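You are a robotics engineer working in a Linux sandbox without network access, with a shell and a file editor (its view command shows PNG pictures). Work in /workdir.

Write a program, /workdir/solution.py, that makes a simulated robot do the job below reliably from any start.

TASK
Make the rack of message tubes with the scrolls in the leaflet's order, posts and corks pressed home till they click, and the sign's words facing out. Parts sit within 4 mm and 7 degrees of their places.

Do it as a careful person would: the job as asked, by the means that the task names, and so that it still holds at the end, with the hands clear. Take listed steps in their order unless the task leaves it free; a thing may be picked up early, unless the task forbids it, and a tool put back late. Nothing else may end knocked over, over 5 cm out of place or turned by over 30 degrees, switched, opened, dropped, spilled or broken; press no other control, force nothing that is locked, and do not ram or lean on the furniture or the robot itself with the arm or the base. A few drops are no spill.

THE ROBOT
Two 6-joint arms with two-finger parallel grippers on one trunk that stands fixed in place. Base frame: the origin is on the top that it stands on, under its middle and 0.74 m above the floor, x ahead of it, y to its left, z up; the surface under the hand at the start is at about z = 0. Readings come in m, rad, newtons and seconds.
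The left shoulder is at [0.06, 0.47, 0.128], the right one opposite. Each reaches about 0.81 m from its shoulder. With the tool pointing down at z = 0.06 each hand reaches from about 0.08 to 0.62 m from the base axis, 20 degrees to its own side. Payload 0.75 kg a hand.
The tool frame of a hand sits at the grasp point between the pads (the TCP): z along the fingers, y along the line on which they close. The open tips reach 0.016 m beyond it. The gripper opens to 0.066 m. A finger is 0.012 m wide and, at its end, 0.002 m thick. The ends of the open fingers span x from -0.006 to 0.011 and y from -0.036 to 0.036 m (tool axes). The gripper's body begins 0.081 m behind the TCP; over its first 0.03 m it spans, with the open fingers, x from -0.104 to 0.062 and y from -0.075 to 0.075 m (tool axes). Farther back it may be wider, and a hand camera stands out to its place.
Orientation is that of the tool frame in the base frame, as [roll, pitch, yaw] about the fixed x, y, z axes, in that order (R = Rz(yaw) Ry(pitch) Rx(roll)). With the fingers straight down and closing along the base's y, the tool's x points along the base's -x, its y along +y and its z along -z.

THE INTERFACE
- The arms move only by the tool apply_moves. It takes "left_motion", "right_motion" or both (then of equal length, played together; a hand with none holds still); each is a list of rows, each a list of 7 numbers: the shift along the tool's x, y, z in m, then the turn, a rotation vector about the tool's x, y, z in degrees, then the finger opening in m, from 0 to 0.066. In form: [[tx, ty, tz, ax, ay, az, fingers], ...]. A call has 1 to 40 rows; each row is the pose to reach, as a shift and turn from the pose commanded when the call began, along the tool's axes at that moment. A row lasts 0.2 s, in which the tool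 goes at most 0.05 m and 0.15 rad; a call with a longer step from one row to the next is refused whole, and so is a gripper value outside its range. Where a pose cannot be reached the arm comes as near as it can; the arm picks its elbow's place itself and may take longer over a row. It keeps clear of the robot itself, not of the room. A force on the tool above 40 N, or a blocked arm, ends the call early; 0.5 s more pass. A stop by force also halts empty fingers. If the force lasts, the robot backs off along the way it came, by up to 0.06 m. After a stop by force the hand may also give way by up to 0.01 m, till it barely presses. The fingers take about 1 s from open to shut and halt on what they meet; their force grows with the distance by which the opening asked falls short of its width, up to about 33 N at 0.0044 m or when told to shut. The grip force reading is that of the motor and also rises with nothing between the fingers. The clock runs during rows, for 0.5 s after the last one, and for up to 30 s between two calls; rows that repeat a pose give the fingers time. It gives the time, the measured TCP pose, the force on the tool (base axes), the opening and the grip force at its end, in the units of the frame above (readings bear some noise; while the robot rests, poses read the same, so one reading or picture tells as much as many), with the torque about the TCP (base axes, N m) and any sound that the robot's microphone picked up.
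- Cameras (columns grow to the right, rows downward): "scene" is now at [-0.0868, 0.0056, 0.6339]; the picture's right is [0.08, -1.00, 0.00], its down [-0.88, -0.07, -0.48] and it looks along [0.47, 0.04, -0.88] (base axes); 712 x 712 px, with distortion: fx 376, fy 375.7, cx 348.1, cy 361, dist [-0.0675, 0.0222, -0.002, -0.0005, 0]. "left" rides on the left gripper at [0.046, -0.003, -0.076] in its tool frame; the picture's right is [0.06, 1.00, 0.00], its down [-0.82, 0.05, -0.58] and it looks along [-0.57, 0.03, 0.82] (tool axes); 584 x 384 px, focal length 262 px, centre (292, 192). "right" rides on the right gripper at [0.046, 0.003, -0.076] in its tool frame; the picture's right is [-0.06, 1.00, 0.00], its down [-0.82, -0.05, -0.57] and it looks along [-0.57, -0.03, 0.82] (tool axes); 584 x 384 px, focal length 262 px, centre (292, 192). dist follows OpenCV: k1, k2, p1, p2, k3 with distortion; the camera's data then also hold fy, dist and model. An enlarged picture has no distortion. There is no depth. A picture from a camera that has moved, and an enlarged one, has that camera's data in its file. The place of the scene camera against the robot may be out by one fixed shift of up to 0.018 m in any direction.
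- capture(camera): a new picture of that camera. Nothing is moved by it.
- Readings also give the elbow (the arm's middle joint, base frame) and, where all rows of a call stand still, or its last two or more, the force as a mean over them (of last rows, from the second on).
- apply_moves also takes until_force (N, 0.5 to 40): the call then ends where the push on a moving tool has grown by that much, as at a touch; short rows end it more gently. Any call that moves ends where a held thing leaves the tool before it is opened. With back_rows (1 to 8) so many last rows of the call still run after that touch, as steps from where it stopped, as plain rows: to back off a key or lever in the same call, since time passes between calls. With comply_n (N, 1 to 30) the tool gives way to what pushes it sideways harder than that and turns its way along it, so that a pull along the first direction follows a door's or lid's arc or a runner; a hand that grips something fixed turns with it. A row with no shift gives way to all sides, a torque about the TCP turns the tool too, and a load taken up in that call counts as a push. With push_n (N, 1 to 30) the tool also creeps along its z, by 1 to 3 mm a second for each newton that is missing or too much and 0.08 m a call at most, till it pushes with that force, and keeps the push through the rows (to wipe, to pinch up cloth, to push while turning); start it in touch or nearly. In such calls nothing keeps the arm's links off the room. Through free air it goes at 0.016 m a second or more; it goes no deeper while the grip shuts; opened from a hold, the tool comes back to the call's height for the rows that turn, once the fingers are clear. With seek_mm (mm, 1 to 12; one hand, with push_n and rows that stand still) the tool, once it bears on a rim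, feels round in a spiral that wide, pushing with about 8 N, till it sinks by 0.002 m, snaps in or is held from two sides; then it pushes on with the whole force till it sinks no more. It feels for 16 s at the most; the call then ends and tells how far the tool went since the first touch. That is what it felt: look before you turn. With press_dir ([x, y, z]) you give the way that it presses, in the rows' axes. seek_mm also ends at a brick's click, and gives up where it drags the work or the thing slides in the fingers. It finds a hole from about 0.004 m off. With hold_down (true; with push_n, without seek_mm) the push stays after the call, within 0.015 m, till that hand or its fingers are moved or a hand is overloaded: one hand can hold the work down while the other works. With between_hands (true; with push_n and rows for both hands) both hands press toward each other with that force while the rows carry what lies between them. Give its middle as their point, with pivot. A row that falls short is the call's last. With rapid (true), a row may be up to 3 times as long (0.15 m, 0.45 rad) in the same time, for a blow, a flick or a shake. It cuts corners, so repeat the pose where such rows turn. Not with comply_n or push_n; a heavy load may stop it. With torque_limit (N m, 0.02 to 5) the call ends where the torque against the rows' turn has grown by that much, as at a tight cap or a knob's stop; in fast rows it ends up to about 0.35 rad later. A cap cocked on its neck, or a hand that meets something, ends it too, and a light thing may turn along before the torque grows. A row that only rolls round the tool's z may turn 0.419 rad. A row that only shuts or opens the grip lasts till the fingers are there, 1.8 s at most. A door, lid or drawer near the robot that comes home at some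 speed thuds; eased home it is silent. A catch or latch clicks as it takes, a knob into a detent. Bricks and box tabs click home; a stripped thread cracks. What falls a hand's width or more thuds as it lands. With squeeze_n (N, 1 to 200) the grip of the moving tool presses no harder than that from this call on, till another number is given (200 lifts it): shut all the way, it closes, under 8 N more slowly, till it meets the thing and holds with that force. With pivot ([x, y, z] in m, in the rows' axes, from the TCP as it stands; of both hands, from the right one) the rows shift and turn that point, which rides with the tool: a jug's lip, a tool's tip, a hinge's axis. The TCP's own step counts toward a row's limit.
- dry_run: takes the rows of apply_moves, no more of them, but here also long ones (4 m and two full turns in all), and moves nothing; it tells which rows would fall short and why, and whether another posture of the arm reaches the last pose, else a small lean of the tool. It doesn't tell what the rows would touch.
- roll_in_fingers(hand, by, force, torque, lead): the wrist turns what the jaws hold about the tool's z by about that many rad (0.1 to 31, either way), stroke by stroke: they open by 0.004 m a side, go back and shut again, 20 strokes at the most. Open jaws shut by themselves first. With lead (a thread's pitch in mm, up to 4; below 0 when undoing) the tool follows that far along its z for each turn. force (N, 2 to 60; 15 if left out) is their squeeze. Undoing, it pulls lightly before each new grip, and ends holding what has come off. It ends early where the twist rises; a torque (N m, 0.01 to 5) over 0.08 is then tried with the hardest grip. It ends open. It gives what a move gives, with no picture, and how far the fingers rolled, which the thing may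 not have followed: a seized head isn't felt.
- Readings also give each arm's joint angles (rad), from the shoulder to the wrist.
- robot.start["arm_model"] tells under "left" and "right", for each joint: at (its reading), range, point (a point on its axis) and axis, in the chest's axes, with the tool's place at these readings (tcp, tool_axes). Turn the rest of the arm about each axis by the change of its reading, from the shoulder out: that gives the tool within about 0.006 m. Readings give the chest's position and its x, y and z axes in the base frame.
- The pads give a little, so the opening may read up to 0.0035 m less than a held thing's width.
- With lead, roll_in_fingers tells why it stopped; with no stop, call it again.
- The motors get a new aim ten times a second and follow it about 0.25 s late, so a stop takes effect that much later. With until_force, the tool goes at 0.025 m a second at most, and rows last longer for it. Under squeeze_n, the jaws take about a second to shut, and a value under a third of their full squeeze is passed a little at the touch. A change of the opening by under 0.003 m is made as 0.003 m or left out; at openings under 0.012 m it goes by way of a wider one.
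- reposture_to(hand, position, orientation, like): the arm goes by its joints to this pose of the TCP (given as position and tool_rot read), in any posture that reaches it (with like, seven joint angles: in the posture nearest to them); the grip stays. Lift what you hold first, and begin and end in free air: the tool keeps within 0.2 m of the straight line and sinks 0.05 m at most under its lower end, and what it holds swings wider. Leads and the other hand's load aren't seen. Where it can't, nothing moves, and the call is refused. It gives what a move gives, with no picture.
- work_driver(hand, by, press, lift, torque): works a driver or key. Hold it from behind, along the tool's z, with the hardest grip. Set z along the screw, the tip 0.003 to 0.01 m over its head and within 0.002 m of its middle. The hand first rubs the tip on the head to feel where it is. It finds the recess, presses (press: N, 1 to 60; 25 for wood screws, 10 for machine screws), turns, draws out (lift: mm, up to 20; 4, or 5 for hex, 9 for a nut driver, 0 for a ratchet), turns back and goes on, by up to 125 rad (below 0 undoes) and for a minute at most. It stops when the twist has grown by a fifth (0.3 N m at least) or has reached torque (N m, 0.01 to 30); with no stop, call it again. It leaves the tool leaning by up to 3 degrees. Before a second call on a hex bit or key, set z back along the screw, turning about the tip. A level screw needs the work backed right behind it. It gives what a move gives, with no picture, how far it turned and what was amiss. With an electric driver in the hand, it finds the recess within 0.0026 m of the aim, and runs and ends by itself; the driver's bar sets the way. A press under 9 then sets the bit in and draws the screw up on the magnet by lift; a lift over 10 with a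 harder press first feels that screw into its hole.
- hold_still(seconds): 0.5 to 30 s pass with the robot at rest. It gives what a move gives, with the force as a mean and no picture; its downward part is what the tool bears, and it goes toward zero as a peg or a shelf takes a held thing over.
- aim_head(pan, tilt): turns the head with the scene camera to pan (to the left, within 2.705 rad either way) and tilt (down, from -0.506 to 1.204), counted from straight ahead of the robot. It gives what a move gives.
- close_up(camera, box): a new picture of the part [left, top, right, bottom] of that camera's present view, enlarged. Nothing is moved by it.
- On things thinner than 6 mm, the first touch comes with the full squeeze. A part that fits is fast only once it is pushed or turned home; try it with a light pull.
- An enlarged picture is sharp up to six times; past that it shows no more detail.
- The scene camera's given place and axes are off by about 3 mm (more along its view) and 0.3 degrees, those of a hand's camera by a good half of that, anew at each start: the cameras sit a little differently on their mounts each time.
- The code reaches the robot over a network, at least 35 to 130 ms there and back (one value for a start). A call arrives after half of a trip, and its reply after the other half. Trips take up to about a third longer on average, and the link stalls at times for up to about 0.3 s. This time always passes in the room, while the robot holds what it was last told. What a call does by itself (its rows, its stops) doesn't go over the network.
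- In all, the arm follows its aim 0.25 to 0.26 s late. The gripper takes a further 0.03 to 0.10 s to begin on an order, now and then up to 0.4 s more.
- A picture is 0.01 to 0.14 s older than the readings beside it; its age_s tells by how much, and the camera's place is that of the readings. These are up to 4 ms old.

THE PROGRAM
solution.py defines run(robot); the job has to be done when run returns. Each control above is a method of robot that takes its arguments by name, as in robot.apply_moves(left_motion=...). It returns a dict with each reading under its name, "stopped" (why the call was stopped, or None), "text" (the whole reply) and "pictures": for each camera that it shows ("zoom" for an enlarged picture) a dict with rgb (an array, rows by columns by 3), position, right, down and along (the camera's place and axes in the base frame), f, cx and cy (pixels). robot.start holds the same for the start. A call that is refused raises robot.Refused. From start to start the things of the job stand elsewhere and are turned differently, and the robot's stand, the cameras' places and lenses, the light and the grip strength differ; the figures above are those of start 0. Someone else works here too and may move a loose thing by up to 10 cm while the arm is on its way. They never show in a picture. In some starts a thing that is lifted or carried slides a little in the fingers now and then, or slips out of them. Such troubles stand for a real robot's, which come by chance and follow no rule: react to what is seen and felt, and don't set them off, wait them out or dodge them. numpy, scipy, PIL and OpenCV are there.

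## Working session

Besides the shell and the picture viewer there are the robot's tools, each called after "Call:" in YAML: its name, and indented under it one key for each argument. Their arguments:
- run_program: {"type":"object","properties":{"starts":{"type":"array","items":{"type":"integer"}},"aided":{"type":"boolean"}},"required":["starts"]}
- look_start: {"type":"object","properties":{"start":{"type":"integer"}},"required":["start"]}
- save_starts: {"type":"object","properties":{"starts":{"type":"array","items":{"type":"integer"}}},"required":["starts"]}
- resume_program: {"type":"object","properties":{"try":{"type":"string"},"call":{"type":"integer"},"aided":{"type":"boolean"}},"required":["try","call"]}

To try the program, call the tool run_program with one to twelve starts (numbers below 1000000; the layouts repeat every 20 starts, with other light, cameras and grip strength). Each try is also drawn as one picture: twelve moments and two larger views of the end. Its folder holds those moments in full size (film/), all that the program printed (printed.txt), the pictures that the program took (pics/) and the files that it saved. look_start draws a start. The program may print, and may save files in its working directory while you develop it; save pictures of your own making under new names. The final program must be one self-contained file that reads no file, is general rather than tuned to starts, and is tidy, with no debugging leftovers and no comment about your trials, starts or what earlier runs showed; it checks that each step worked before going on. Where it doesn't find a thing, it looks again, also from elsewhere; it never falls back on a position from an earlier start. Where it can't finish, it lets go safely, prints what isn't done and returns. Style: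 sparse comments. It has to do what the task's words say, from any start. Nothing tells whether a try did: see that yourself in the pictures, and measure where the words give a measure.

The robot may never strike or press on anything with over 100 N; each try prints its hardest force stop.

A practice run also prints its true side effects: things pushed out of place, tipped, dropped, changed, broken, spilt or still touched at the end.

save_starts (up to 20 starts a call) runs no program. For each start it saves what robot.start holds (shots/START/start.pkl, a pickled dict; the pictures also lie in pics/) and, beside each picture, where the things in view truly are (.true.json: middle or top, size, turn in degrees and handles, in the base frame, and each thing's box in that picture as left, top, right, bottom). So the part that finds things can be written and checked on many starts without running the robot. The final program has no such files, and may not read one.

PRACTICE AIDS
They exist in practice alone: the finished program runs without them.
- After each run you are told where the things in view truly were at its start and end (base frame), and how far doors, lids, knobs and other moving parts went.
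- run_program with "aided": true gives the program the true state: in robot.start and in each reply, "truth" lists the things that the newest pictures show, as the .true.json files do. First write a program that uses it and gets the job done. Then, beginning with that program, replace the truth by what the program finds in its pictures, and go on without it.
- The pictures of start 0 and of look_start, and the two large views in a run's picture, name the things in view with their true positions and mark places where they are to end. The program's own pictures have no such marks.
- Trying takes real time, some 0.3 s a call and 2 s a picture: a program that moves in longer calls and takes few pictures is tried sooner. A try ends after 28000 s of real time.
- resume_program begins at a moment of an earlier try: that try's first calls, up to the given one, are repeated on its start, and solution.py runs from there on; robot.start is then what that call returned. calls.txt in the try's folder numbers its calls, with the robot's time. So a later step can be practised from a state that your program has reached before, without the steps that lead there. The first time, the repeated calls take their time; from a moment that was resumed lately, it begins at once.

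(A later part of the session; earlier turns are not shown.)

```bash
cd /workdir && cat src/e_arm.py && cat src/g_site.py
```

```text
# ---------------------------------------------------------------- the arms

UPPER_ARM, FOREARM, HAND, CRANK = 0.30594, 0.300, 0.1998, 0.1974
JOINT_LOW = np.array([-2.9, -1.7, 0.55, -1.35, 0.25, -2.9])
JOINT_HIGH = np.array([2.9, 1.15, 2.95, 1.35, 2.1, 2.9])
JOINT_STIFFNESS = np.array([43, 265, 227, 10, 37, 10.4])
# By how much a joint trails its aim: from friction, and for each metre of the hand's lever.
JOINT_FRICTION = np.array([3.7, 9.5, 6.1, 2.5, 4.9, 5.6]) * 1e-3
JOINT_SAG = np.array([0, 47, 22, 140, 48, 0]) * 1e-3
SHOULDER = np.eye(6)[1]
RUN_UP = np.array([8, 0, 0, 12, 0, 12]) * 1e-3
FINGER_TIP, WIDE_OPEN = 0.016, 0.066
# Points on the fingers' rail, the camera, the hand's overhang and the wrist.
GRIPPER_BODY = [
    np.vstack([lattice(np.linspace(-1, 1, 5) * (0.035 - 0.2 * abs(y)), [y], [-0.078, -0.105])
               for y in np.linspace(-0.075, 0.075, 11)]),
    lattice([0.030, 0.046, 0.062], [-0.015, 0, 0.015], [-0.078, -0.100]),
    np.vstack([lattice(np.linspace(-0.104, -0.032, 5), [-0.024, 0, 0.024], [-0.088]),
               lattice([-0.115, -0.032], [-0.024, 0, 0.024], [-0.110, -0.135])]),
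    lattice([-0.04, 0, 0.04], [-0.04, 0, 0.04], [-0.105, -0.14, -0.18, -0.22])]
# Spread of the errors in the joint readings, the shoulder's place, and the camera's place and turn.
CALIBRATION_PRIOR = weights([0.015] * 3, [0.05] * 3, [0.008] * 3, [0.002] * 3, [0.005] * 3)
VIEW_NOISE = inv(weights([0.0002] * 3, [0.0007] * 3))


def forward(q):
    waist = turn(2, q[..., 0])
    R = waist @ turn(1, q[..., 1] + q[..., 2])
    wrist = (waist @ turn(1, q[..., 1] + CRANK))[..., 2] * UPPER_ARM + R[..., 2] * FOREARM
    R = R @ turn(2, q[..., 3]) @ turn(1, q[..., 4]) @ turn(2, q[..., 5])
    return frame(wrist + R[..., 2] * HAND, R)


def inverse(T):
    w = T[..., :3, 3] - T[..., :3, 2] * HAND
    waist, out = np.arctan2(w[..., 1], w[..., 0]), norm(w[..., :2], axis=-1)
    bend = np.arccos(np.clip(((w ** 2).sum(-1) - UPPER_ARM ** 2 - FOREARM ** 2) / (2 * UPPER_ARM * FOREARM), -1, 1))
    upper = np.arctan2(out, w[..., 2]) - np.arctan2(FOREARM * np.sin(bend), UPPER_ARM + FOREARM * np.cos(bend))
    R = np.swapaxes(turn(2, waist) @ turn(1, upper + bend), -1, -2) @ T[..., :3, :3]
    return np.stack([waist, upper - CRANK, bend + CRANK, np.arctan2(R[..., 1, 2], R[..., 0, 2]),
                     np.arccos(np.clip(R[..., 2, 2], -1, 1)), np.arctan2(R[..., 2, 1], -R[..., 2, 0])], -1)


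def jacobian(q, about):
    return offset(forward(q + np.eye(6) * 1e-5) @ frame(about), forward(q) @ frame(about)).T / 1e-5


def lead(q, ways):
    """How far the aim runs ahead of joints that move the given ways (-1 to 1)."""
    sag = -JOINT_SAG * jacobian(q, [0, 0, -0.12])[2]
    return ways * (JOINT_FRICTION + 0.4 * abs(sag)) - sag


def pointing(azimuth, tilt=0.0, roll=0.0):
    return turn(2, azimuth) @ turn(1, np.pi - tilt) @ turn(2, roll)


def finger_points(opening, side):
    points = []
    for back in (0, 0.004, 0.009, 0.015, 0.022, 0.030, 0.040, 0.052, 0.066, 0.078):
        k = min(back / 0.066, 1)
        xs = np.linspace(-0.004 - 0.025 * k, 0.010 + 0.018 * k, 3 + int(3 * k))
        points.append(lattice(xs, side * (opening / 2 + np.array([0, 0.002 + 0.024 * k])), [FINGER_TIP - back]))
    return np.vstack(points)


def gripper_points(opening):
    """Points on the gripper's skin, and the room that each should keep."""
    points = np.vstack([finger_points(opening, -1), finger_points(opening, 1), *GRIPPER_BODY])
    return points, np.clip((FINGER_TIP - points[:, 2]) * 0.06, 0, 0.012)


class Link:
    """The robot's controls; keeps what the microphone picks up."""

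    def __init__(self, robot):
        self.robot, self.start, self.heard = robot, robot.start, ''

    def __call__(self, control, **arguments):
        try:
            reply = getattr(self.robot, control)(**arguments)
        except self.robot.Refused as why:
            raise Setback(str(why))
        self.heard += str(reply.get('heard') or '')
        return reply

    @property
    def clicked(self):
        return 'snap' in self.heard


class Arm:
    def __init__(self, robot, side):
        self.robot, self.side, self.sign = robot, side, 1 if side == 'left' else -1
        self.stand = frame([0.06, 0.47 * self.sign, 0.128])
        self.origin = np.eye(4)
        self.errors, self.covariance, self.views = np.zeros(15), inv(CALIBRATION_PRIOR), []
        self.opening, self.held = WIDE_OPEN, None
        self.read(robot.start)
        self.aim = self.joints
        self.mount = inv(self.stand @ forward(self.joints)) @ stated_pose(robot.start['pictures'][side])
        self.rest = inverse(frame([0.19, -0.02 * self.sign, 0.172], pointing(0)))

    def read(self, reply):
        R = Rotation.from_euler('xyz', reply[self.side + '_tool_rot']).as_matrix()
        self.joints = inverse(inv(self.stand) @ frame(reply[self.side + '_position'], R))
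        self.width = reply[self.side + '_gripper_width']

    def tool(self, q, errors=None):
        errors = self.errors if errors is None else errors
        return frame(errors[6:9]) @ self.origin @ self.stand @ forward(q + errors[:6])

    def camera(self, q, errors):
        return self.tool(q, errors) @ frame(errors[9:12]) @ self.mount @ frame(R=rot(errors[12:]))

    def joints_for(self, T):
        return inverse(inv(frame(self.errors[6:9]) @ self.origin @ self.stand) @ T) - self.errors[:6]

    @property
    def pose(self):
        return self.tool(self.joints)

    @property
    def shoulder(self):
        return (self.origin @ self.stand)[:3, 3] + self.errors[6:9]

    @property
    def lost(self):
        """Whether the fingers have shut on nothing where they held a thing."""
        return self.held is not None and self.width < 1.1 * self.held.radius

    @property
    def parked(self):
        return self.aim is self.rest

    def off_wall(self, q):
        """Whether the elbow keeps off the wall at the table's right end."""
        return self.shoulder[1] + 0.3 * np.sin(q[..., 0]) * np.sin(q[..., 1]) > 0.062 - TABLE_END

    def reaches(self, q):
        return ((q > JOINT_LOW) & (q < JOINT_HIGH)).all(-1) & self.off_wall(q)

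    def reset(self):
        """Goes to the resting pose, after which the commanded pose is known."""
        T = self.stand @ forward(self.rest)
        self.read(self.robot('reposture_to', hand=self.side, position=T[:3, 3].tolist(),
                             orientation=Rotation.from_matrix(T[:3, :3]).as_euler('xyz').tolist()))
        self.aim = self.rest

    def play(self, aims, **options):
        """One row for each set of joints."""
        for first in range(0, len(aims), 40):
            chunk = np.array(aims[first:first + 40])
            steps = offset(inv(forward(self.aim)) @ forward(chunk), np.eye(4))
            rows = np.c_[steps[:, :3], steps[:, 3:] / DEG, np.full(len(chunk), self.opening)]
            reply = self.robot('apply_moves', **{self.side + '_motion': rows.tolist()}, **options)
            self.read(reply)
            self.aim = self.joints if reply['stopped'] else chunk[-1]
            if reply['stopped']:
                raise Setback(reply['stopped'])

    def sweep(self, vias, step=0.035):
        """Moves the aim through the sets of joints, in rows no longer than the step."""
        aims, last = [], self.aim
        for q in vias:
            poses = forward(np.linspace(last, q, 9))
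            travel = offset(poses[1:], poses[:-1])
            n = 8 * max(norm(travel[:, :3], axis=1).max() / step, norm(travel[:, 3:], axis=1).max() / 0.13)
            aims += list(np.linspace(last, q, int(n) + 2)[1:])
            last = q
        self.play(aims)

    def follow(self, path, step):
        """Takes the joints along the path, with the aim leading each by its slack."""
        aims, ways = [], np.zeros(6)
        for a, b in zip(path, path[1:]):
            before, ways = ways, np.clip(ways + (b - a) / 0.004, -1, 1)
            aims += [a + lead(a, ways)] * (not aims or bool(abs(ways - before).max() > 0.7)) + [b + lead(b, ways)]
        self.sweep(aims, step)

    def line(self, goal, step=0.012):
        change = offset(goal, self.pose)
        n = int(max(norm(change[:3]) / step, norm(change[3:]) / 0.08)) + 1
        path = self.joints_for(nudged(self.pose, np.outer(np.arange(n + 1) / n, change)))
        if abs(np.diff(path, axis=0)).max() > 0.5:
            raise NoRoom('the %s arm has no straight way there' % self.side)
        self.follow(path, 2 * step)

    def peck(self, goal, run_up=True):
        """Rises and comes down on the goal. Joints stick in small steps, so the idle ones take a run-up."""
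        top, half, near, end = self.joints_for(lifted(goal, np.array([0.011, 0.007, 0.0035, 0])))
        start = top - np.sign(end - top + 1e-6 * self.sign) * RUN_UP * run_up
        up = self.joints_for(lifted(self.pose, max(0.001, goal[2, 3] + 0.010 - self.pose[2, 3])))
        self.follow([self.joints, up, start, half, half, near, end], 0.03)

    def error(self, goal, about):
        return offset(goal @ frame(about), self.pose @ frame(about))

    def motion(self, about):
        """How a point of the tool shifts and turns with each joint."""
        return np.kron(np.eye(2), self.origin[:3, :3]) @ jacobian(self.joints + self.errors[:6], about)

    @property
    def push(self):
        """The downward force that the shoulder has beyond its friction."""
        beyond = (self.aim - self.joints - lead(self.joints, 1))[1]
        return beyond * JOINT_STIFFNESS[1] / norm(forward(self.joints)[:2, 3])

    def sink(self, goal, about, force=4.0):
        """Lowers the tool by the shoulder; gives how far above the goal it was held up."""
        for _ in range(25):
            left = -self.error(goal, about)[2]
            if left < 0.0006 or self.push > force:
                break
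            slack = max(0, (self.joints + lead(self.joints, 0.8) - self.aim)[1])
            self.play([self.aim + SHOULDER * (slack - min(0.8 * left + 0.0002, 0.004) / self.motion(about)[2, 1])])
        return left

    def bear(self, force, about, track):
        """Has a point of the tool push down with that force, on the upright through the track pose."""
        q = self.joints_for(lifted(track, -self.error(track, about)[2]))
        self.sweep([q + lead(q, SHOULDER) - force * self.motion(about)[2] / JOINT_STIFFNESS], 0.008)

    def relax(self, rows=1):
        """Stops pushing."""
        self.play([self.joints + lead(self.joints, 0.3 * SHOULDER)] * rows)

    def grip(self, opening, **options):
        self.opening = opening
        self.play([self.aim], **options)

    def forearm(self):
        """Points about the forearm, in the tool frame."""
        back = (turn(2, self.joints[3]) @ turn(1, self.joints[4]) @ turn(2, self.joints[5]))[2]
        return np.vstack([lattice(*[[-0.035, 0.035]] * 3) - HAND * UP - length * back for length in (0, 0.22)])

    def mask(self, view, body=False):
        parts = [finger_points(self.width + 0.002, side) for side in (-1, 1)] + [*GRIPPER_BODY, self.forearm()] * body
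        clear = np.ones_like(view.free)
        for points in parts:
            view.blot(clear, carry(self.pose, points))
        view.free = view.free * cv2.erode(clear, np.ones((7, 7)))

    def look(self, things, wide=False):
        """A picture by the hand's camera; where it shows the mat well, it also refines the calibration."""
        picture = self.robot('capture', camera=self.side)['pictures'][self.side]
        q = self.joints = inverse(inv(self.stand) @ stated_pose(picture) @ inv(self.mount))
        view = View(picture, self.camera(q, self.errors))
        self.mask(view)
        J = np.stack([offset(self.camera(q, self.errors + e * 1e-5), view.pose) for e in np.eye(15)], 1) / 1e-5
        spread = J @ self.covariance @ J.T + 9 * VIEW_NOISE
        if np.trace(spread[3:, 3:]) > 0.012 ** 2:
            view.match_mat(spread, things)
            wide = True
        info = None if wide else view.locate(spread, things)
        if info is None:
            info = view.locate(spread + inv(weights([0.004] * 3, [0.008] * 3)), things, (12, 6, 3))
        view.located = info is not None
        if view.located:
            self.views.append((q, view.pose, np.linalg.cholesky(inv(inv(info + np.eye(6)) + VIEW_NOISE))))
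            self.calibrate()
        view.pose = self.camera(q, self.errors)
        return view

    def calibrate(self):
        q, seen, root = (np.array(a) for a in zip(*self.views))

        def misfit(errors):
            return np.einsum('ni,nij->nj', offset(self.camera(q, errors), seen), root).ravel()

        for scale in (300.0, 20.0, 4.0):
            self.errors, info = solve(misfit, CALIBRATION_PRIOR / scale ** 2, scale, self.errors, 2)
        self.covariance = inv(info * scale ** 2 + CALIBRATION_PRIOR)


# ---------------------------------------------------------------- the workplace

WORK_AREA = (np.array([-0.27, -0.52]), np.array([0.28, 0.54]))
# The robot's trunk and its arms' feet, in its own frame: x, y, radius, top.
ROBOT_BODY = [(0.03, 0, 0.03, 0.7), (0.03, 0, 0.055, 0.03)]
ROBOT_BODY += [(0.06, y, r, top) for y in (0.47, -0.47) for r, top in ((0.125, 0.03), (0.08, 0.2))]
# Footprints of the wall at the table's right end, and of what is kept beyond its left end.
NEIGHBOURS = [(0, side * (TABLE_END + 0.2), 0, 0.7, 0.2, 0, top) for side, top in ((-1, 1.0), (1, 0.07))]
FLAT_THINGS = ('base', 'plate', 'tube block', 'scroll block', 'sign')
PARTS = {'post': 2, 'plate': 1, 'tube': 5, 'scroll': 5, 'cork': 5, 'sign': 1}
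TUBE_SEAT = BASE_HEIGHT - POCKET_DEPTH
SEAT_HEIGHT = {'post': BASE_HEIGHT, 'plate': BASE_HEIGHT + POST_BODY, 'tube': TUBE_SEAT, 'scroll': TUBE_SEAT + 0.004,
               'cork': TUBE_SEAT + 0.076, 'sign': BASE_HEIGHT - SLOT_DEPTH}
# Where on the leaflet its fifth picture shows the scrolls' upper ends.
PRINTED_SCROLLS = np.linspace([0, 0.183, 0.150], [0, 0.128, 0.143], 5)
HEAD_POSES = ((0.0, 0.9), (0.08, 0.8), (-0.08, 1.0))
# Places of the left hand over the mat (x, y, azimuth, tilt) from which its camera surveys it.
TOUR = np.array([(-0.10, 0.22, 0, 0), (0.06, 0.25, 0, 0.1), (-0.03, 0.08, -1.5, 0.45), (0.0, 0.28, 1.4, 0),
                 (-0.02, 0.2, 2.0, -0.2)])


class Site:
    """What is known of the table, and the looking that keeps it so."""

    def __init__(self, robot):
        self.robot, self.things, self.stands = Link(robot), [], []
        self.surveys, self.attempt, self.mishaps = 0, 0, []
        self.arms = [Arm(self.robot, side) for side in ('left', 'right')]
        self.origin = np.eye(4)

    def all(self, kind):
        return [t for t in self.things if t.kind == kind]

    def one(self, kind):
        if not self.all(kind):
            raise Setback('the %s is not to be seen' % kind)
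        return self.all(kind)[0]

    def loose(self, kind, hue=None):
        """The parts at hand; doubtful ones count only after another search has found no better."""
        things = [t for t in self.all(kind) if t.bearer is not self.base and hue in (None, t.hue)]
        return [t for t in things if not t.doubtful] or things * (self.attempt > 0)

    def mounted(self, kind, y):
        return next((t for t in self.all(kind) if t.bearer is self.base and abs(t.seat[1, 3] - y) < 0.015), None)

    def place(self, kind, y=0.0):
        """Where such a part ends."""
        return self.base.pose @ frame([SLOT_X if kind == 'sign' else ROW_X, y, SEAT_HEIGHT[kind]])

    def forget(self, thing):
        """Leaves it to the next survey to find the thing."""
        thing.rest_on(None, thing.pose)
        if thing.kind in ROUND:
            self.things.remove(thing)

    def space(self, *without, ahead=False):
        """The room as it is without some things, or as it will be with the rack built."""
        body = [(*(self.origin @ [x, y, 0, 1])[:2], 0, 0, 0, r, top) for x, y, r, top in ROBOT_BODY]
        things = [t for t in self.things if t not in without] + self.stands
        if ahead:
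            things += [Thing('plate', self.place('plate'))] + [Thing('cork', self.place('cork', y)) for y in POCKETS]
        return Space(things, body + NEIGHBOURS, self.mishaps)

    def travel(self, arm, joints):
        for other in self.arms:
            if other is not arm:
                self.park(other)
        arm.sweep(self.space(arm.held).route(arm, joints))

    def park(self, arm):
        if not arm.parked:
            arm.sweep(self.space(arm.held).route(arm, arm.rest))
            arm.aim = arm.rest

    def zoom(self, points, eye):
        """An enlarged picture of the scene camera that takes in the points."""
        d = carry(inv(eye), points)
        uv = d[:, :2] / d[:, 2:]
        middle, half = (uv.min(0) + uv.max(0)) / 2, np.ptp(uv, axis=0).max() / 2
        k1, k2 = self.raw.get('dist', [0, 0])[:2]
        r2 = middle @ middle
        centre = middle * (1 + k1 * r2 + k2 * r2 ** 2) * self.raw['f'] + [self.raw['cx'], self.raw['cy']]
        size = self.raw['rgb'].shape[0]
        half = np.clip(half * self.raw['f'], size / 12, size / 2 - 1)
        centre = np.clip(centre, half, size - half)
        box = np.r_[centre - half, centre + half].round().astype(int).tolist()
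        return self.robot('close_up', camera='scene', box=box)['pictures']['zoom']

    def watch(self, *things):
        """Views of the things by the camera of the hand that is out, and last a close one by the scene camera."""
        views = [arm.look(self.things) for arm in self.arms if not arm.parked]
        points = np.vstack([carry(t.pose, t.corners()) for t in things])
        view = View(self.zoom(points.mean(0) + 1.12 * (points - points.mean(0)), self.eye), self.eye)
        for arm in self.arms:
            arm.mask(view, body=True)
        return views + [view]

    def panorama(self):
        (x0, y0), (x1, y1) = WORK_AREA
        strips = [lattice([x0, x1], [y], [0, 0.04]) for y in np.linspace(y0, y1, 7)[1::2]]
        pictures = [self.zoom(np.vstack([s, s + [0, 0.06, 0], s - [0, 0.06, 0]]), self.eye) for s in strips]
        self.scene = View(stitch(pictures, np.median([p['f'] for p in pictures])), self.eye)
        return self.scene

    def tour(self, arm):
        """Views by a hand's camera, from other places at each survey."""
        views = []
        shift = np.sin(self.surveys * np.array([2.4, 1.3, 4.1, 0.9])) * [0.04, 0.06, 0.5, 0.1]
        for x, y, azimuth, tilt in TOUR + shift:
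            joints = arm.joints_for(frame([x, y * arm.sign, 0.21], pointing(azimuth * arm.sign, tilt)))
            if arm.reaches(joints):
                self.travel(arm, joints)
                arm.play([arm.aim])
                views.append(arm.look(self.things, wide=True))
        return [view for view in views if view.located]

    def orient(self):
        """Finds the mat and the larger things, and reads the leaflet; turns the head where one of them fails."""
        for arm in self.arms:
            arm.reset()
        for pan, tilt in HEAD_POSES:
            self.robot('aim_head', pan=pan, tilt=tilt)
            self.raw = self.robot('capture', camera='scene')['pictures']['scene']
            try:
                self.find_mat()
                for kind in FLAT_THINGS:
                    self.things += find([self.scene], kind, 1, (-MAT_HALF, MAT_HALF), self.things)
                self.base = self.one('base')
                self.stands = [Thing(kind + ' stand', levelled(self.one(kind).pose @ frame([0, y, 0]), MAT_TOP))
                               for kind, y in (('plate', -0.06), ('plate', 0.06), ('sign', 0))]
                return self.find_scrolls()
            except Setback as why:
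                print('looking again:', why)
        raise Trouble("the things on the table can't be made out")

    def find_mat(self):
        stated = stated_pose(self.raw)
        view = View(self.zoom(lattice([0.12, 0.72], [-0.45, 0.45], [0, 0.1]), stated), stated)
        xs, ys = np.arange(0, 0.8, 0.003), np.arange(-0.7, 0.7, 0.003)
        cells = lattice(xs, ys, [MAT_TOP])
        teal = view.sample(view.teal * (view.green > 0.12), view.project(cells)).reshape(len(xs), len(ys)) > 0.5
        teal = cv2.morphologyEx(teal.astype('u1'), cv2.MORPH_OPEN, np.ones((3, 3)))
        count, labels, stats, _ = cv2.connectedComponentsWithStats(teal)
        if count < 2:
            raise Setback('the mat is not to be seen')
        centre, _, angle = cv2.minAreaRect(cells[labels.ravel() == 1 + stats[1:, 4].argmax(), :2].astype('f4'))
        view.pose = inv(frame([*centre, 0], turn(2, ((angle + 45) % 90 - 45) * DEG))) @ stated
        view.locate(inv(weights([0.02] * 3, [0.02] * 3)), [], (16, 8, 4, 2))
        self.eye = view.pose
        if self.panorama().locate(inv(weights([0.01] * 3, [0.01] * 3)), [], (10, 4)) is None:
            raise Setback("the mat's grid can't be made out")
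        self.eye = view.pose = self.scene.pose
        origin = self.eye @ inv(stated)
        yaw = turn(2, np.arctan2(origin[1, 0], origin[0, 0]))
        self.origin = frame((self.eye[:3, 3] - yaw @ stated[:3, 3]) * [1, 1, 0], yaw)
        for arm in self.arms:
            arm.origin = self.origin
        self.things = find_leaflet(view)

    def find_scrolls(self):
        block = self.one('scroll block')
        for scroll in in_block('scroll', None, [block]):
            upper = carry(scroll.pose, lattice([0], [-0.002, 0, 0.002], np.linspace(0.042, 0.058, 8)))
            scroll.hue = tuple(np.median(self.scene.sample(tones(self.scene), self.scene.project(upper)), 0))
            scroll.rest_on(block, scroll.pose)
            self.things.append(scroll)
        self.hues = self.in_order(np.array([t.hue for t in self.all('scroll')]))

    def in_order(self, hues):
        """Sorts the scrolls' colours as the leaflet prints them, from left to right."""
        sheet = self.one('leaflet').pose
        view = View(self.zoom(carry(sheet, PRINTED_SCROLLS), self.eye), self.eye)
        shifts = lattice([0], *[np.arange(-0.005, 0.0051, 0.001)] * 2)
        spots = shifts[:, None, None] + PRINTED_SCROLLS[:, None] + lattice([0], [-0.001, 0, 0.001], [-0.002, 0, 0.002])
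        printed = view.sample(np.dstack([view.warmth, view.green]), view.project(carry(sheet, spots))).mean(2)
        printed -= printed.mean(1, keepdims=True)
        printed, real = printed[(printed ** 2).sum((1, 2)).argmax()], hues - hues.mean(0)
        unlike = norm(printed[:, None] / printed.std() - real / real.std(), axis=2)
        order = linear_sum_assignment(unlike)[1]
        if (unlike.argmin(1) != order).sum() > 1:
            raise Setback("the scrolls' order can't be read")
        return [tuple(hues[k]) for k in order]

    def survey(self):
        """Checks the things that aren't yet in the rack, and finds anew those that are not where they were."""
        views = [self.panorama() if self.surveys else self.scene] + [v for arm in self.arms for v in self.tour(arm)]
        self.surveys += 1
        for thing in [t for t in self.things if not t.bearer and t.kind != 'leaflet']:
            if not thing.doubtful and any(
                    refit(thing, witnesses(thing, views), self.things, rest_prior(thing), reach) > enough(thing, 0.45)
                    for reach in ((0.005,) if thing.kind in ROUND else (0.005, 0.02))):
                continue
            self.forget(thing)
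            if thing.riders:
                self.retrace(thing, views)
            elif thing.kind not in ROUND:
                others = [t for t in self.things if thing not in (t, t.bearer)]
                for found in find(views, thing.kind, 1, WORK_AREA, others):
                    thing.pose = found.pose
        for kind in ('tube', 'post', 'cork'):
            self.search(views, kind, None, PARTS[kind] - len(self.all(kind)))
        for hue in self.hues:
            self.search(views, 'scroll', hue, 1 - sum(t.hue == hue for t in self.things))

    def retrace(self, thing, views):
        """Finds the half-built rack where it has been shifted to."""
        start, fits = thing.pose, []
        for shift in lattice(*[np.linspace(-0.1, 0.1, 9)] * 2, [0]):
            thing.pose = frame(shift) @ start
            fits.append((refit(thing, views[:1], self.things, rest_prior(thing), 0.018), thing.pose))
        thing.pose = max(fits, key=lambda f: f[0])[1]
        refit(thing, witnesses(thing, views), self.things, rest_prior(thing), 0.005)

    def search(self, views, kind, hue, missing):
        """Looks for missing parts in one view after the other, as one may be hidden from the scene camera."""
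        weak = []
        for lead in views:
            order = [lead] + [view for view in views if view is not lead]
            for thing in find(order, kind, missing, WORK_AREA, self.things + self.stands, hue) if missing > 0 else []:
                thing.doubtful = thing.score < enough(thing, TRUSTED_SCORE)
                (weak if thing.doubtful else self.things).append(thing)
                missing -= not thing.doubtful
                thing.surety = 0.1 * thing.standing
                refit_ends(thing, witnesses(thing, order), self.things, rest_prior(thing), 0.004)
        for thing in sorted(weak, key=lambda t: -t.score):
            if missing > 0 and not any(clash(views[0], thing, other) for other in self.things):
                self.things.append(thing)
                missing -= 1
```

```bash
cd /workdir && cat src/a_geometry.py src/b_things.py && cat dev/devtail.py build.py
```

```text
"""Builds the rack of message tubes that the leaflet shows.

All poses are in the frame of the cutting mat (origin on the table under its middle). The mat's
printed grid tells where each camera truly is, and the hand cameras so calibrate the arms.
"""
import copy
import itertools

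import cv2
import numpy as np
from numpy.linalg import inv, norm
from scipy.optimize import linear_sum_assignment
from scipy.spatial.transform import Rotation

UP = np.array([0.0, 0.0, 1.0])
DEG = np.pi / 180


class Setback(Exception):
    """Something didn't go as planned; a new look and a new try may mend it."""


class NoRoom(Setback):
    """The hand can't get at a thing in the planned way."""


class Trouble(Exception):
    """The job can't go on."""


# ---------------------------------------------------------------- geometry

def unit(v):
    return v / (norm(v, axis=-1, keepdims=True) + 1e-12)


def turn(axis, angle):
    angle = np.asarray(angle, float)
    i, j = (axis + 1) % 3, (axis + 2) % 3
    R = np.zeros(angle.shape + (3, 3))
    R[..., axis, axis] = 1
    R[..., i, i] = R[..., j, j] = np.cos(angle)
    R[..., j, i], R[..., i, j] = np.sin(angle), -np.sin(angle)
    return R


def rot(vector):
    return Rotation.from_rotvec(np.array(vector, float)).as_matrix()


def frame(p=(0, 0, 0), R=np.eye(3)):
    p = np.asarray(p, float)
    T = np.zeros(np.broadcast_shapes(p.shape[:-1], R.shape[:-2]) + (4, 4))
    T[..., :3, :3], T[..., :3, 3], T[..., 3, 3] = R, p, 1
    return T


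def nudged(T, x):
    return frame(T[..., :3, 3] + x[..., :3], rot(x[..., 3:6]) @ T[..., :3, :3])


def offset(A, B):
    """The nudge that takes pose B to pose A."""
    R = A[..., :3, :3] @ np.swapaxes(B[..., :3, :3], -1, -2)
    return np.concatenate([A[..., :3, 3] - B[..., :3, 3], Rotation.from_matrix(R).as_rotvec()], -1)


def lifted(T, dz):
    return frame(np.multiply.outer(dz, UP)) @ T


def levelled(T, z):
    return frame([*T[:2, 3], z], turn(2, np.arctan2(T[1, 0], T[0, 0])))


def carry(T, points):
    return points @ np.swapaxes(T[..., :3, :3], -1, -2) + T[..., None, :3, 3]


def lattice(*axes):
    return np.stack(np.meshgrid(*axes, indexing='ij'), -1).reshape(-1, len(axes))


def segment(a, b, step):
    """Edges are rows of a point and a direction."""
    a, b = np.array(a, float), np.array(b, float)
    n = max(2, int(norm(b - a) / step))
    return np.c_[a + (b - a) * (np.arange(n)[:, None] + 0.5) / n, np.tile(unit(b - a), (n, 1))]


def rectangle(x, y, half_x, half_y, z, step):
    corners = [(x + i * half_x, y + j * half_y, z) for i, j in ((-1, 1), (-1, -1), (1, -1), (1, 1))]
    return np.vstack([segment(corners[k - 1], corners[k], step) for k in range(4)])


def circle(x, y, r, z, step):
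    a = np.linspace(0, 2 * np.pi, max(8, int(2 * np.pi * r / step)), endpoint=False)
    return np.c_[x + r * np.cos(a), y + r * np.sin(a), z + 0 * a, -np.sin(a), np.cos(a), 0 * a]


def placed(T, edges):
    return np.c_[carry(T, edges[:, :3]), edges[:, 3:] @ T[:3, :3].T]


def solve(residual, prior, scale, x=None, rounds=4):
    """Robust least squares with a prior about zero; gives the solution and the data's information."""
    x = np.zeros(len(prior)) if x is None else x
    for _ in range(rounds):
        r = residual(x)
        J = np.stack([(residual(x + e * 1e-5) - r) / 1e-5 for e in np.eye(len(x))], 1)
        w = 1 / (1 + (r / scale) ** 2) ** 2 / scale ** 2
        info = J.T @ (J * w[:, None])
        x = x - np.linalg.solve(info + prior, J.T @ (w * r) + prior @ x)
    return x, info


def weights(*sigmas):
    return np.diag(1 / np.hstack(sigmas) ** 2)


# ---------------------------------------------------------------- the things of the job

MAT_HALF, MAT_TOP = np.array([0.16, 0.40]), 0.010
GRID_PITCH, TABLE_END = 0.010, 0.605
ROW_X, POCKETS, STUDS = 0.008, np.arange(2, -3, -1) * 0.040, (0.110, -0.110)
SLOT_X = -0.026
BASE_HEIGHT, POCKET_DEPTH, SLOT_DEPTH = 0.016, 0.006, 0.006
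POST_BODY, SOCKET_RADIUS = 0.040, 0.0042

# A solid is (radius or box half sizes, bottom, top); a hole is (x, y, radius) in the top face.
SOLIDS = {
    'post': [(0.009, 0, POST_BODY), (0.004, POST_BODY, 0.050)],
    'tube': [(0.01275, 0, 0.085)],
    'cork': [(0.008, 0, 0.009), (0.0125, 0.009, 0.0205)],
    'scroll': [(0.0065, 0, 0.066)],
    'plate': [((0.022, 0.125), 0, 0.006)],
    'sign': [((0.0025, 0.040), 0, 0.030)],
    'base': [((0.036, 0.125), 0, BASE_HEIGHT)],
    'tube block': [((0.022, 0.125), 0, 0.016)],
    'scroll block': [((0.018, 0.115), 0, 0.022)],
    'leaflet': [((0.001, 0.2125), 0, 0.302)],
    'plate stand': [((0.015, 0.004), 0, 0.008)],
    'sign stand': [((0.012, 0.026), 0, 0.010)],
}
HOLES = {
    'plate': [(0, y, 0.0134) for y in POCKETS] + [(0, y, 0.005) for y in STUDS],
    'base': [(ROW_X, y, 0.0134) for y in POCKETS],
    'tube block': [(0, k * 0.050, 0.0135) for k in range(-2, 3)],
    'scroll block': [(0, k * 0.047, 0.0075) for k in range(-2, 3)],
}
TUBE_WALLS = [(0.01275, 0.002, 0.085), (0.010, 0.004, 0.085)]
ROUND = ('post', 'tube', 'cork', 'scroll')
UNLIKE_ENDS = ROUND[:3]
# The turns that leave a thing's outline nearly as it was.
FLIPS = {kind: frame([0, 0, z], turn(0, np.pi))
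         for kind, z in (('post', POST_BODY), ('tube', 0.085), ('cork', 0.0205), ('scroll', 0.066))}


class Thing:
    """A thing with its origin at its bottom; it moves along with its bearer, a hand or another thing."""
    surety, doubtful = 0.03, False

    def __init__(self, kind, pose, hue=None):
        self.kind, self.hue = kind, hue
        self.bearer, self.seat, self.riders = None, pose, []
        self.solids = SOLIDS[kind]
        self.length = self.solids[-1][2]
        self.radius = max(np.ravel(s[0])[0] for s in self.solids)

    @property
    def pose(self):
        return self.bearer.pose @ self.seat if self.bearer else self.seat

    @pose.setter
    def pose(self, T):
        self.seat = inv(self.bearer.pose) @ T if self.bearer else T

    def rest_on(self, bearer, pose):
        self.bearer = bearer
        self.pose = pose

    def at(self, x=0.0, y=0.0, z=0.0):
        return self.pose[:3] @ [x, y, z, 1]

    @property
    def middle(self):
        return self.at(z=self.length / 2)

    @property
    def standing(self):
        return self.pose[2, 2] > 0.9

    def hides(self, eye, points, grow=-0.0003):
        """Which of the points the thing hides from the eye."""
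        back = inv(self.pose)
        P = carry(back, points)
        d = carry(back, eye[None]) - P
        d = np.where(abs(d) < 1e-9, 1e-9, d)
        hidden = np.zeros(len(P), bool)
        for size, bottom, top in self.solids:
            spans = [((bottom - grow - P[:, 2]) / d[:, 2], (top + grow - P[:, 2]) / d[:, 2])]
            if self.kind in ROUND:
                a = (d[:, :2] ** 2).sum(1)
                b = (d[:, :2] * P[:, :2]).sum(1) / a
                s = np.sqrt(np.maximum(b * b - ((P[:, :2] ** 2).sum(1) - (size + grow) ** 2) / a, 0))
                spans.append((-b - s, -b + s))
            else:
                spans += [((-h - grow - P[:, k]) / d[:, k], (h + grow - P[:, k]) / d[:, k])
                          for k, h in enumerate(size)]
            spans = np.sort(spans, 1)
            hidden |= np.maximum(spans[:, 0].max(0), 0) < np.minimum(spans[:, 1].min(0), 1)
        return hidden

    def contour(self, eye, step=0.002):
        """The edges that show from the eye, in the thing's own frame."""
        e = carry(inv(self.pose), eye[None])[0]
        edges = [circle(*hole, self.length, step) for hole in HOLES.get(self.kind, [])]
        for size, bottom, top in TUBE_WALLS if self.kind == 'tube' else self.solids:
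            if self.kind in ROUND:
                spread = np.arccos(min(1, size / (norm(e[:2]) + 1e-9)))
                sides = [size * np.array([np.cos(a), np.sin(a)])
                         for a in np.arctan2(e[1], e[0]) + np.array([-spread, spread])]
                edges += [circle(0, 0, size, z, step) for z in (bottom, top)]
            else:
                sides = lattice([-1, 1], [-1, 1]) * size
                edges += [rectangle(0, 0, *size, z, 2 * step) for z in (bottom, top)]
            edges += [segment((*p, bottom), (*p, top), step) for p in sides]
        if self.kind == 'post':
            edges.append(circle(0, 0, SOCKET_RADIUS, 0, step / 2))
        if self.kind == 'base':
            edges.append(rectangle(SLOT_X, 0, 0.00275, 0.0405, self.length, 2 * step))
        edges = np.vstack(edges + [placed(t.seat, t.contour(eye, 2 * step)) for t in self.riders])
        if self.kind == 'tube':
            return edges
        return edges[~self.hides(eye, carry(self.pose, edges[:, :3]), -0.0001)]

    def corners(self):
        """Points whose hull is the thing, in its own frame."""
        rims = [circle(0, 0, size, z, 0.006) if self.kind in ROUND else rectangle(0, 0, *size, z, 0.008)
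                for size, *ends in self.solids for z in ends]
        return np.vstack(rims)[:, :3]

    def footprints(self):
        """Rows of x, y, yaw, half length, half width, corner radius, top."""
        if self.kind in ROUND and abs(self.pose[2, 2]) > 0.9:
            return [(*self.at(z=(bottom + top) / 2)[:2], 0, 0, 0, r, max(self.at(z=bottom)[2], self.at(z=top)[2]))
                    for r, bottom, top in self.solids]
        if self.kind == 'leaflet':
            yaw, half = np.arctan2(-self.pose[0, 1], self.pose[1, 1]), self.solids[0][0][1]
            return [(*(self.at(z=z)[:2] + [0.1, 0]), yaw, 0.1, half, 0, self.at(z=z + 0.03)[2])
                    for z in np.arange(0, self.length, 0.03)]
        P = carry(self.pose, self.corners())
        (x, y), (w, h), angle = cv2.minAreaRect(P[:, :2].astype('f4') * 1000)
        return [(x / 1000, y / 1000, angle * DEG, w / 2000, h / 2000, 0, P[:, 2].max())]


def lowest(thing, pose=None):
    return carry(thing.pose if pose is None else pose, thing.corners())[:, 2].min()


def hidden_by(things, eye, points, grow=-0.0003):
    hidden = np.zeros(len(points), bool)
    for thing in things:
        hidden |= thing.hides(eye, points, grow)
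    return hidden


def distances(footprints, points):
    """Distance of each point from the nearest of the upright columns."""
    nearest = np.full(points.shape[:-1], 1.0)
    lo, hi = points.reshape(-1, 3).min(0), points.reshape(-1, 3).max(0)
    for x, y, yaw, half_x, half_y, r, top in footprints:
        reach = np.hypot(half_x, half_y) + r + 0.04
        if top + 0.04 < lo[2] or (lo[:2] - reach > (x, y)).any() or (hi[:2] + reach < (x, y)).any():
            continue
        dx, dy = points[..., 0] - x, points[..., 1] - y
        c, s = np.cos(yaw), np.sin(yaw)
        u, v = abs(c * dx + s * dy) - half_x, abs(c * dy - s * dx) - half_y
        side = np.hypot(np.maximum(u, 0), np.maximum(v, 0)) + np.minimum(np.maximum(u, v), 0) - r
        above = points[..., 2] - top
        d = np.hypot(np.maximum(side, 0), np.maximum(above, 0)) + np.minimum(np.maximum(side, above), 0)
        nearest = np.minimum(nearest, d)
    return nearest


def floor_at(xy):
    return np.where((abs(xy[..., :2]) < MAT_HALF).all(-1), MAT_TOP, 0.0)




import sys,os,time,pickle,traceback,functools; sys.path.insert(0,'/workdir/dev')
import logwrap
np.set_printoptions(precision=1,suppress=True,linewidth=200)
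QUIET=[]; IMG={}; ROBOT=None; LOG=[]; SITE=None
def calls(): return len(ROBOT.log)-1 if isinstance(ROBOT,logwrap.Rec) else ROBOT.i
def note(*a):
    t='[%d] '%calls()+' '.join('%.3g'%x if isinstance(x,(float,np.floating)) else str(x) for x in a)
    if isinstance(ROBOT,logwrap.Rec): open('notes.txt','a').write(t+'\n')
    else: LOG.append(t)
def picture(view,things,col=(255,0,0)):
    img=IMG.get(id(view.rgb),(0,None))[1]
    for t in things: img=logwrap.draw(view,placed(t.pose,visible_edges(view,t,SITE.things if SITE and t.bearer not in SITE.arms else [])[0]),col,img=img)
    if len(IMG)>6: IMG.pop(next(iter(IMG)))
    IMG[id(view.rgb)]=view.rgb,img; d='' if isinstance(ROBOT,logwrap.Rec) else '/workdir/v/'
    cv2.imwrite(d+'o%04d%s.jpg'%(calls(),'s'*(view.rgb.shape[1]!=584)),(view.rgb if img is None else img)[:,:,::-1],[1,92])
def wrap(robot):
    global ROBOT
    ROBOT=robot if isinstance(robot,logwrap.Replay) else logwrap.Rec(robot); return ROBOT
def hook(owner,name):
    def deco(f):
        old=owner[name] if isinstance(owner,dict) else getattr(owner,name)
        new=lambda *a,**k: f(old,*a,**k)
        if isinstance(owner,dict): owner[name]=new
        else: setattr(owner,name,new)
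    return deco
G=globals()
@hook(G,'refit')
def _(old,thing,views,others,prior,reach):
    c=frame([0,0,thing.length/2]); b=thing.pose@c; r=old(thing,views,others,prior,reach)
    note('  fit',thing.kind,'r%d'%(reach*1e3),offset(thing.pose@c,b)*1e3,r,'' if getattr(views[0],'located',1) else 'unlocated')
    for v in views:
        if reach<.01 and not QUIET: picture(v,[thing],(255,255,0) if thing.bearer in SITE.arms else (255,0,0))
    return r
@hook(Arm,'peck')
def _(old,s,goal,*a):
    old(s,goal,*a); note('  peck',-s.error(goal,s.held.seat[:3,3] if s.held else np.zeros(3))*1e3,'push %.1f'%s.push)
@hook(G,'enter')
def _(old,arm,*a,**k):
    note('ENTER',arm.held.kind,arm.side,'tilt',tilt(arm.pose)); r=old(arm,*a,**k); note('ENTERED',int(r)); return r
@hook(G,'let_go')
def _(old,site,arm,b,pose):
    note('LETGO',arm.held.kind,(arm.held.at()-pose[:3,3])*1e3); old(site,arm,b,pose)
@hook(Arm,'sink')
def _(old,s,goal,about,*a):
    n=calls(); r=old(s,goal,about,*a); note('  sink',calls()-n,-s.error(goal,about)*1e3,'push %.1f'%s.push,s.robot.heard); return r
@hook(Arm,'bear')
def _(old,s,f,about,*a):
    old(s,f,about,*a); note('   bear',f,-s.error(a[0],about)*1e3,'F',ROBOT.log[-1][2][s.side+'_ft_force'] if isinstance(ROBOT,logwrap.Rec) else '',s.robot.heard)
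@hook(Arm,'grip')
def _(old,s,*a,**k):
    old(s,*a,**k); note('  grip',a[0]*1e3,s.width*1e3)
def tilt(T): return round(np.arccos(-T[2,2])/DEG)
@hook(G,'plan')
def _(old,site,things,goal,*a,**k):
    t=time.process_time(); r=old(site,things,goal,*a,**k)
    if r[1]: note('PLAN',r[1].kind,'cost',r[0],r[2].side,'from',r[1].middle*1e3,'up %.1f'%r[1].pose[2,2],'pitch',round(np.arctan2(-r[3][0,2],-r[3][2,2])/DEG),'goal' if r[4] is goal else (r[4][:3,3]*1e3,round(r[4][2,2])),'cpu %.1f'%(time.process_time()-t))
    else: note('PLAN none',things[0].kind)
    return r
@hook(Site,'survey')
def _(old,s,*a):
    QUIET.append(1)
    try: r=old(s,*a)
    finally: QUIET.pop()
    note('SURVEY',' '.join('%s%s:%.2f'%(t.kind[0],(t.middle*1e3).round().astype(int),t.score) for t in s.things if t.kind in ROUND and not t.bearer and hasattr(t,'score'))); picture(s.scene,s.things); return r
@hook(Site,'in_order')
def _(old,s,h):
    r=old(s,h); note('ORDER',[[tuple(x) for x in h].index(x) for x in r],np.array(r).ravel()*100); return r
@hook(G,'withdraw')
def _(old,s):
    note('RECOVER'); return old(s)
@hook(G,'inspect')
def _(old,s,part,y):
    r=old(s,part,y); note('INSPECT',part.kind,int(r[0]),r[1]*1e3); return r
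@hook(G,'refit_ends')
def _(old,t,*a):
    z=t.pose[:3,2].copy(); s=t.surety; r=old(t,*a)
    if t.surety!=s: note('ENDS',t.kind,'up %.1f'%t.pose[2,2],s,t.surety,'FLIPPED'*int(z@t.pose[:3,2]<0))
    return r
@hook(Site,'__init__')
def _(old,s,*a):
    global SITE; SITE=s; old(s,*a)
@hook(Setback,'__init__')
def _(old,s,*a):
    old(s,*a); note('SETBACK',*a)
def dump(site,k):
    L=site.robot; keep=L.robot,L.start,getattr(site,'scene',None); L.robot=L.start=site.scene=None
    try: open('state%02d_%d.pkl'%(k,calls()),'wb').write(logwrap.dumps(site,G))
    finally:
        L.robot,L.start,site.scene=keep
STEP=[0]
@hook(G,'persist')
def _(old,site,action,*a):
    if isinstance(ROBOT,logwrap.Rec): dump(site,STEP[0]); ROBOT.save()
    note('STEP',STEP[0],*a[:2]); STEP[0]+=1
    return old(site,action,*a)
@hook(G,'run')
def _(old,robot):
    global SITE
    robot=wrap(robot)
    try:
        if os.path.exists('/workdir/dev/resume.txt') and robot.start['t']>1:
            f=[l for l in open('/workdir/dev/resume.txt').read().split() if abs(pickle.load(open(os.path.dirname(l)+'/log.pkl','rb'))[int(l[:-4].split('_')[-1])][2]['t']-robot.start['t'])<.2][0]
            site=SITE=logwrap.loads(open(f,'rb').read(),G); site.robot.robot=robot; STEP[0]=int(os.path.basename(f)[5:7])
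            for step in list(steps(site))[STEP[0]:]: persist(site,*step)
            retire(site)
        else: old(robot)
    except Trouble as e: print('not done',e)
    except logwrap.Done: raise
    except Exception as e: note(traceback.format_exc()); print('CRASH',repr(e)[:200])
    finally: robot.save()
import sys,glob
tail=sys.argv[1:] 
files=sorted(glob.glob('/workdir/src/[a-y]_*.py'))+tail
open('/workdir/solution.py','w').write(''.join(open(f).read() for f in files).rstrip()+'\n')
```

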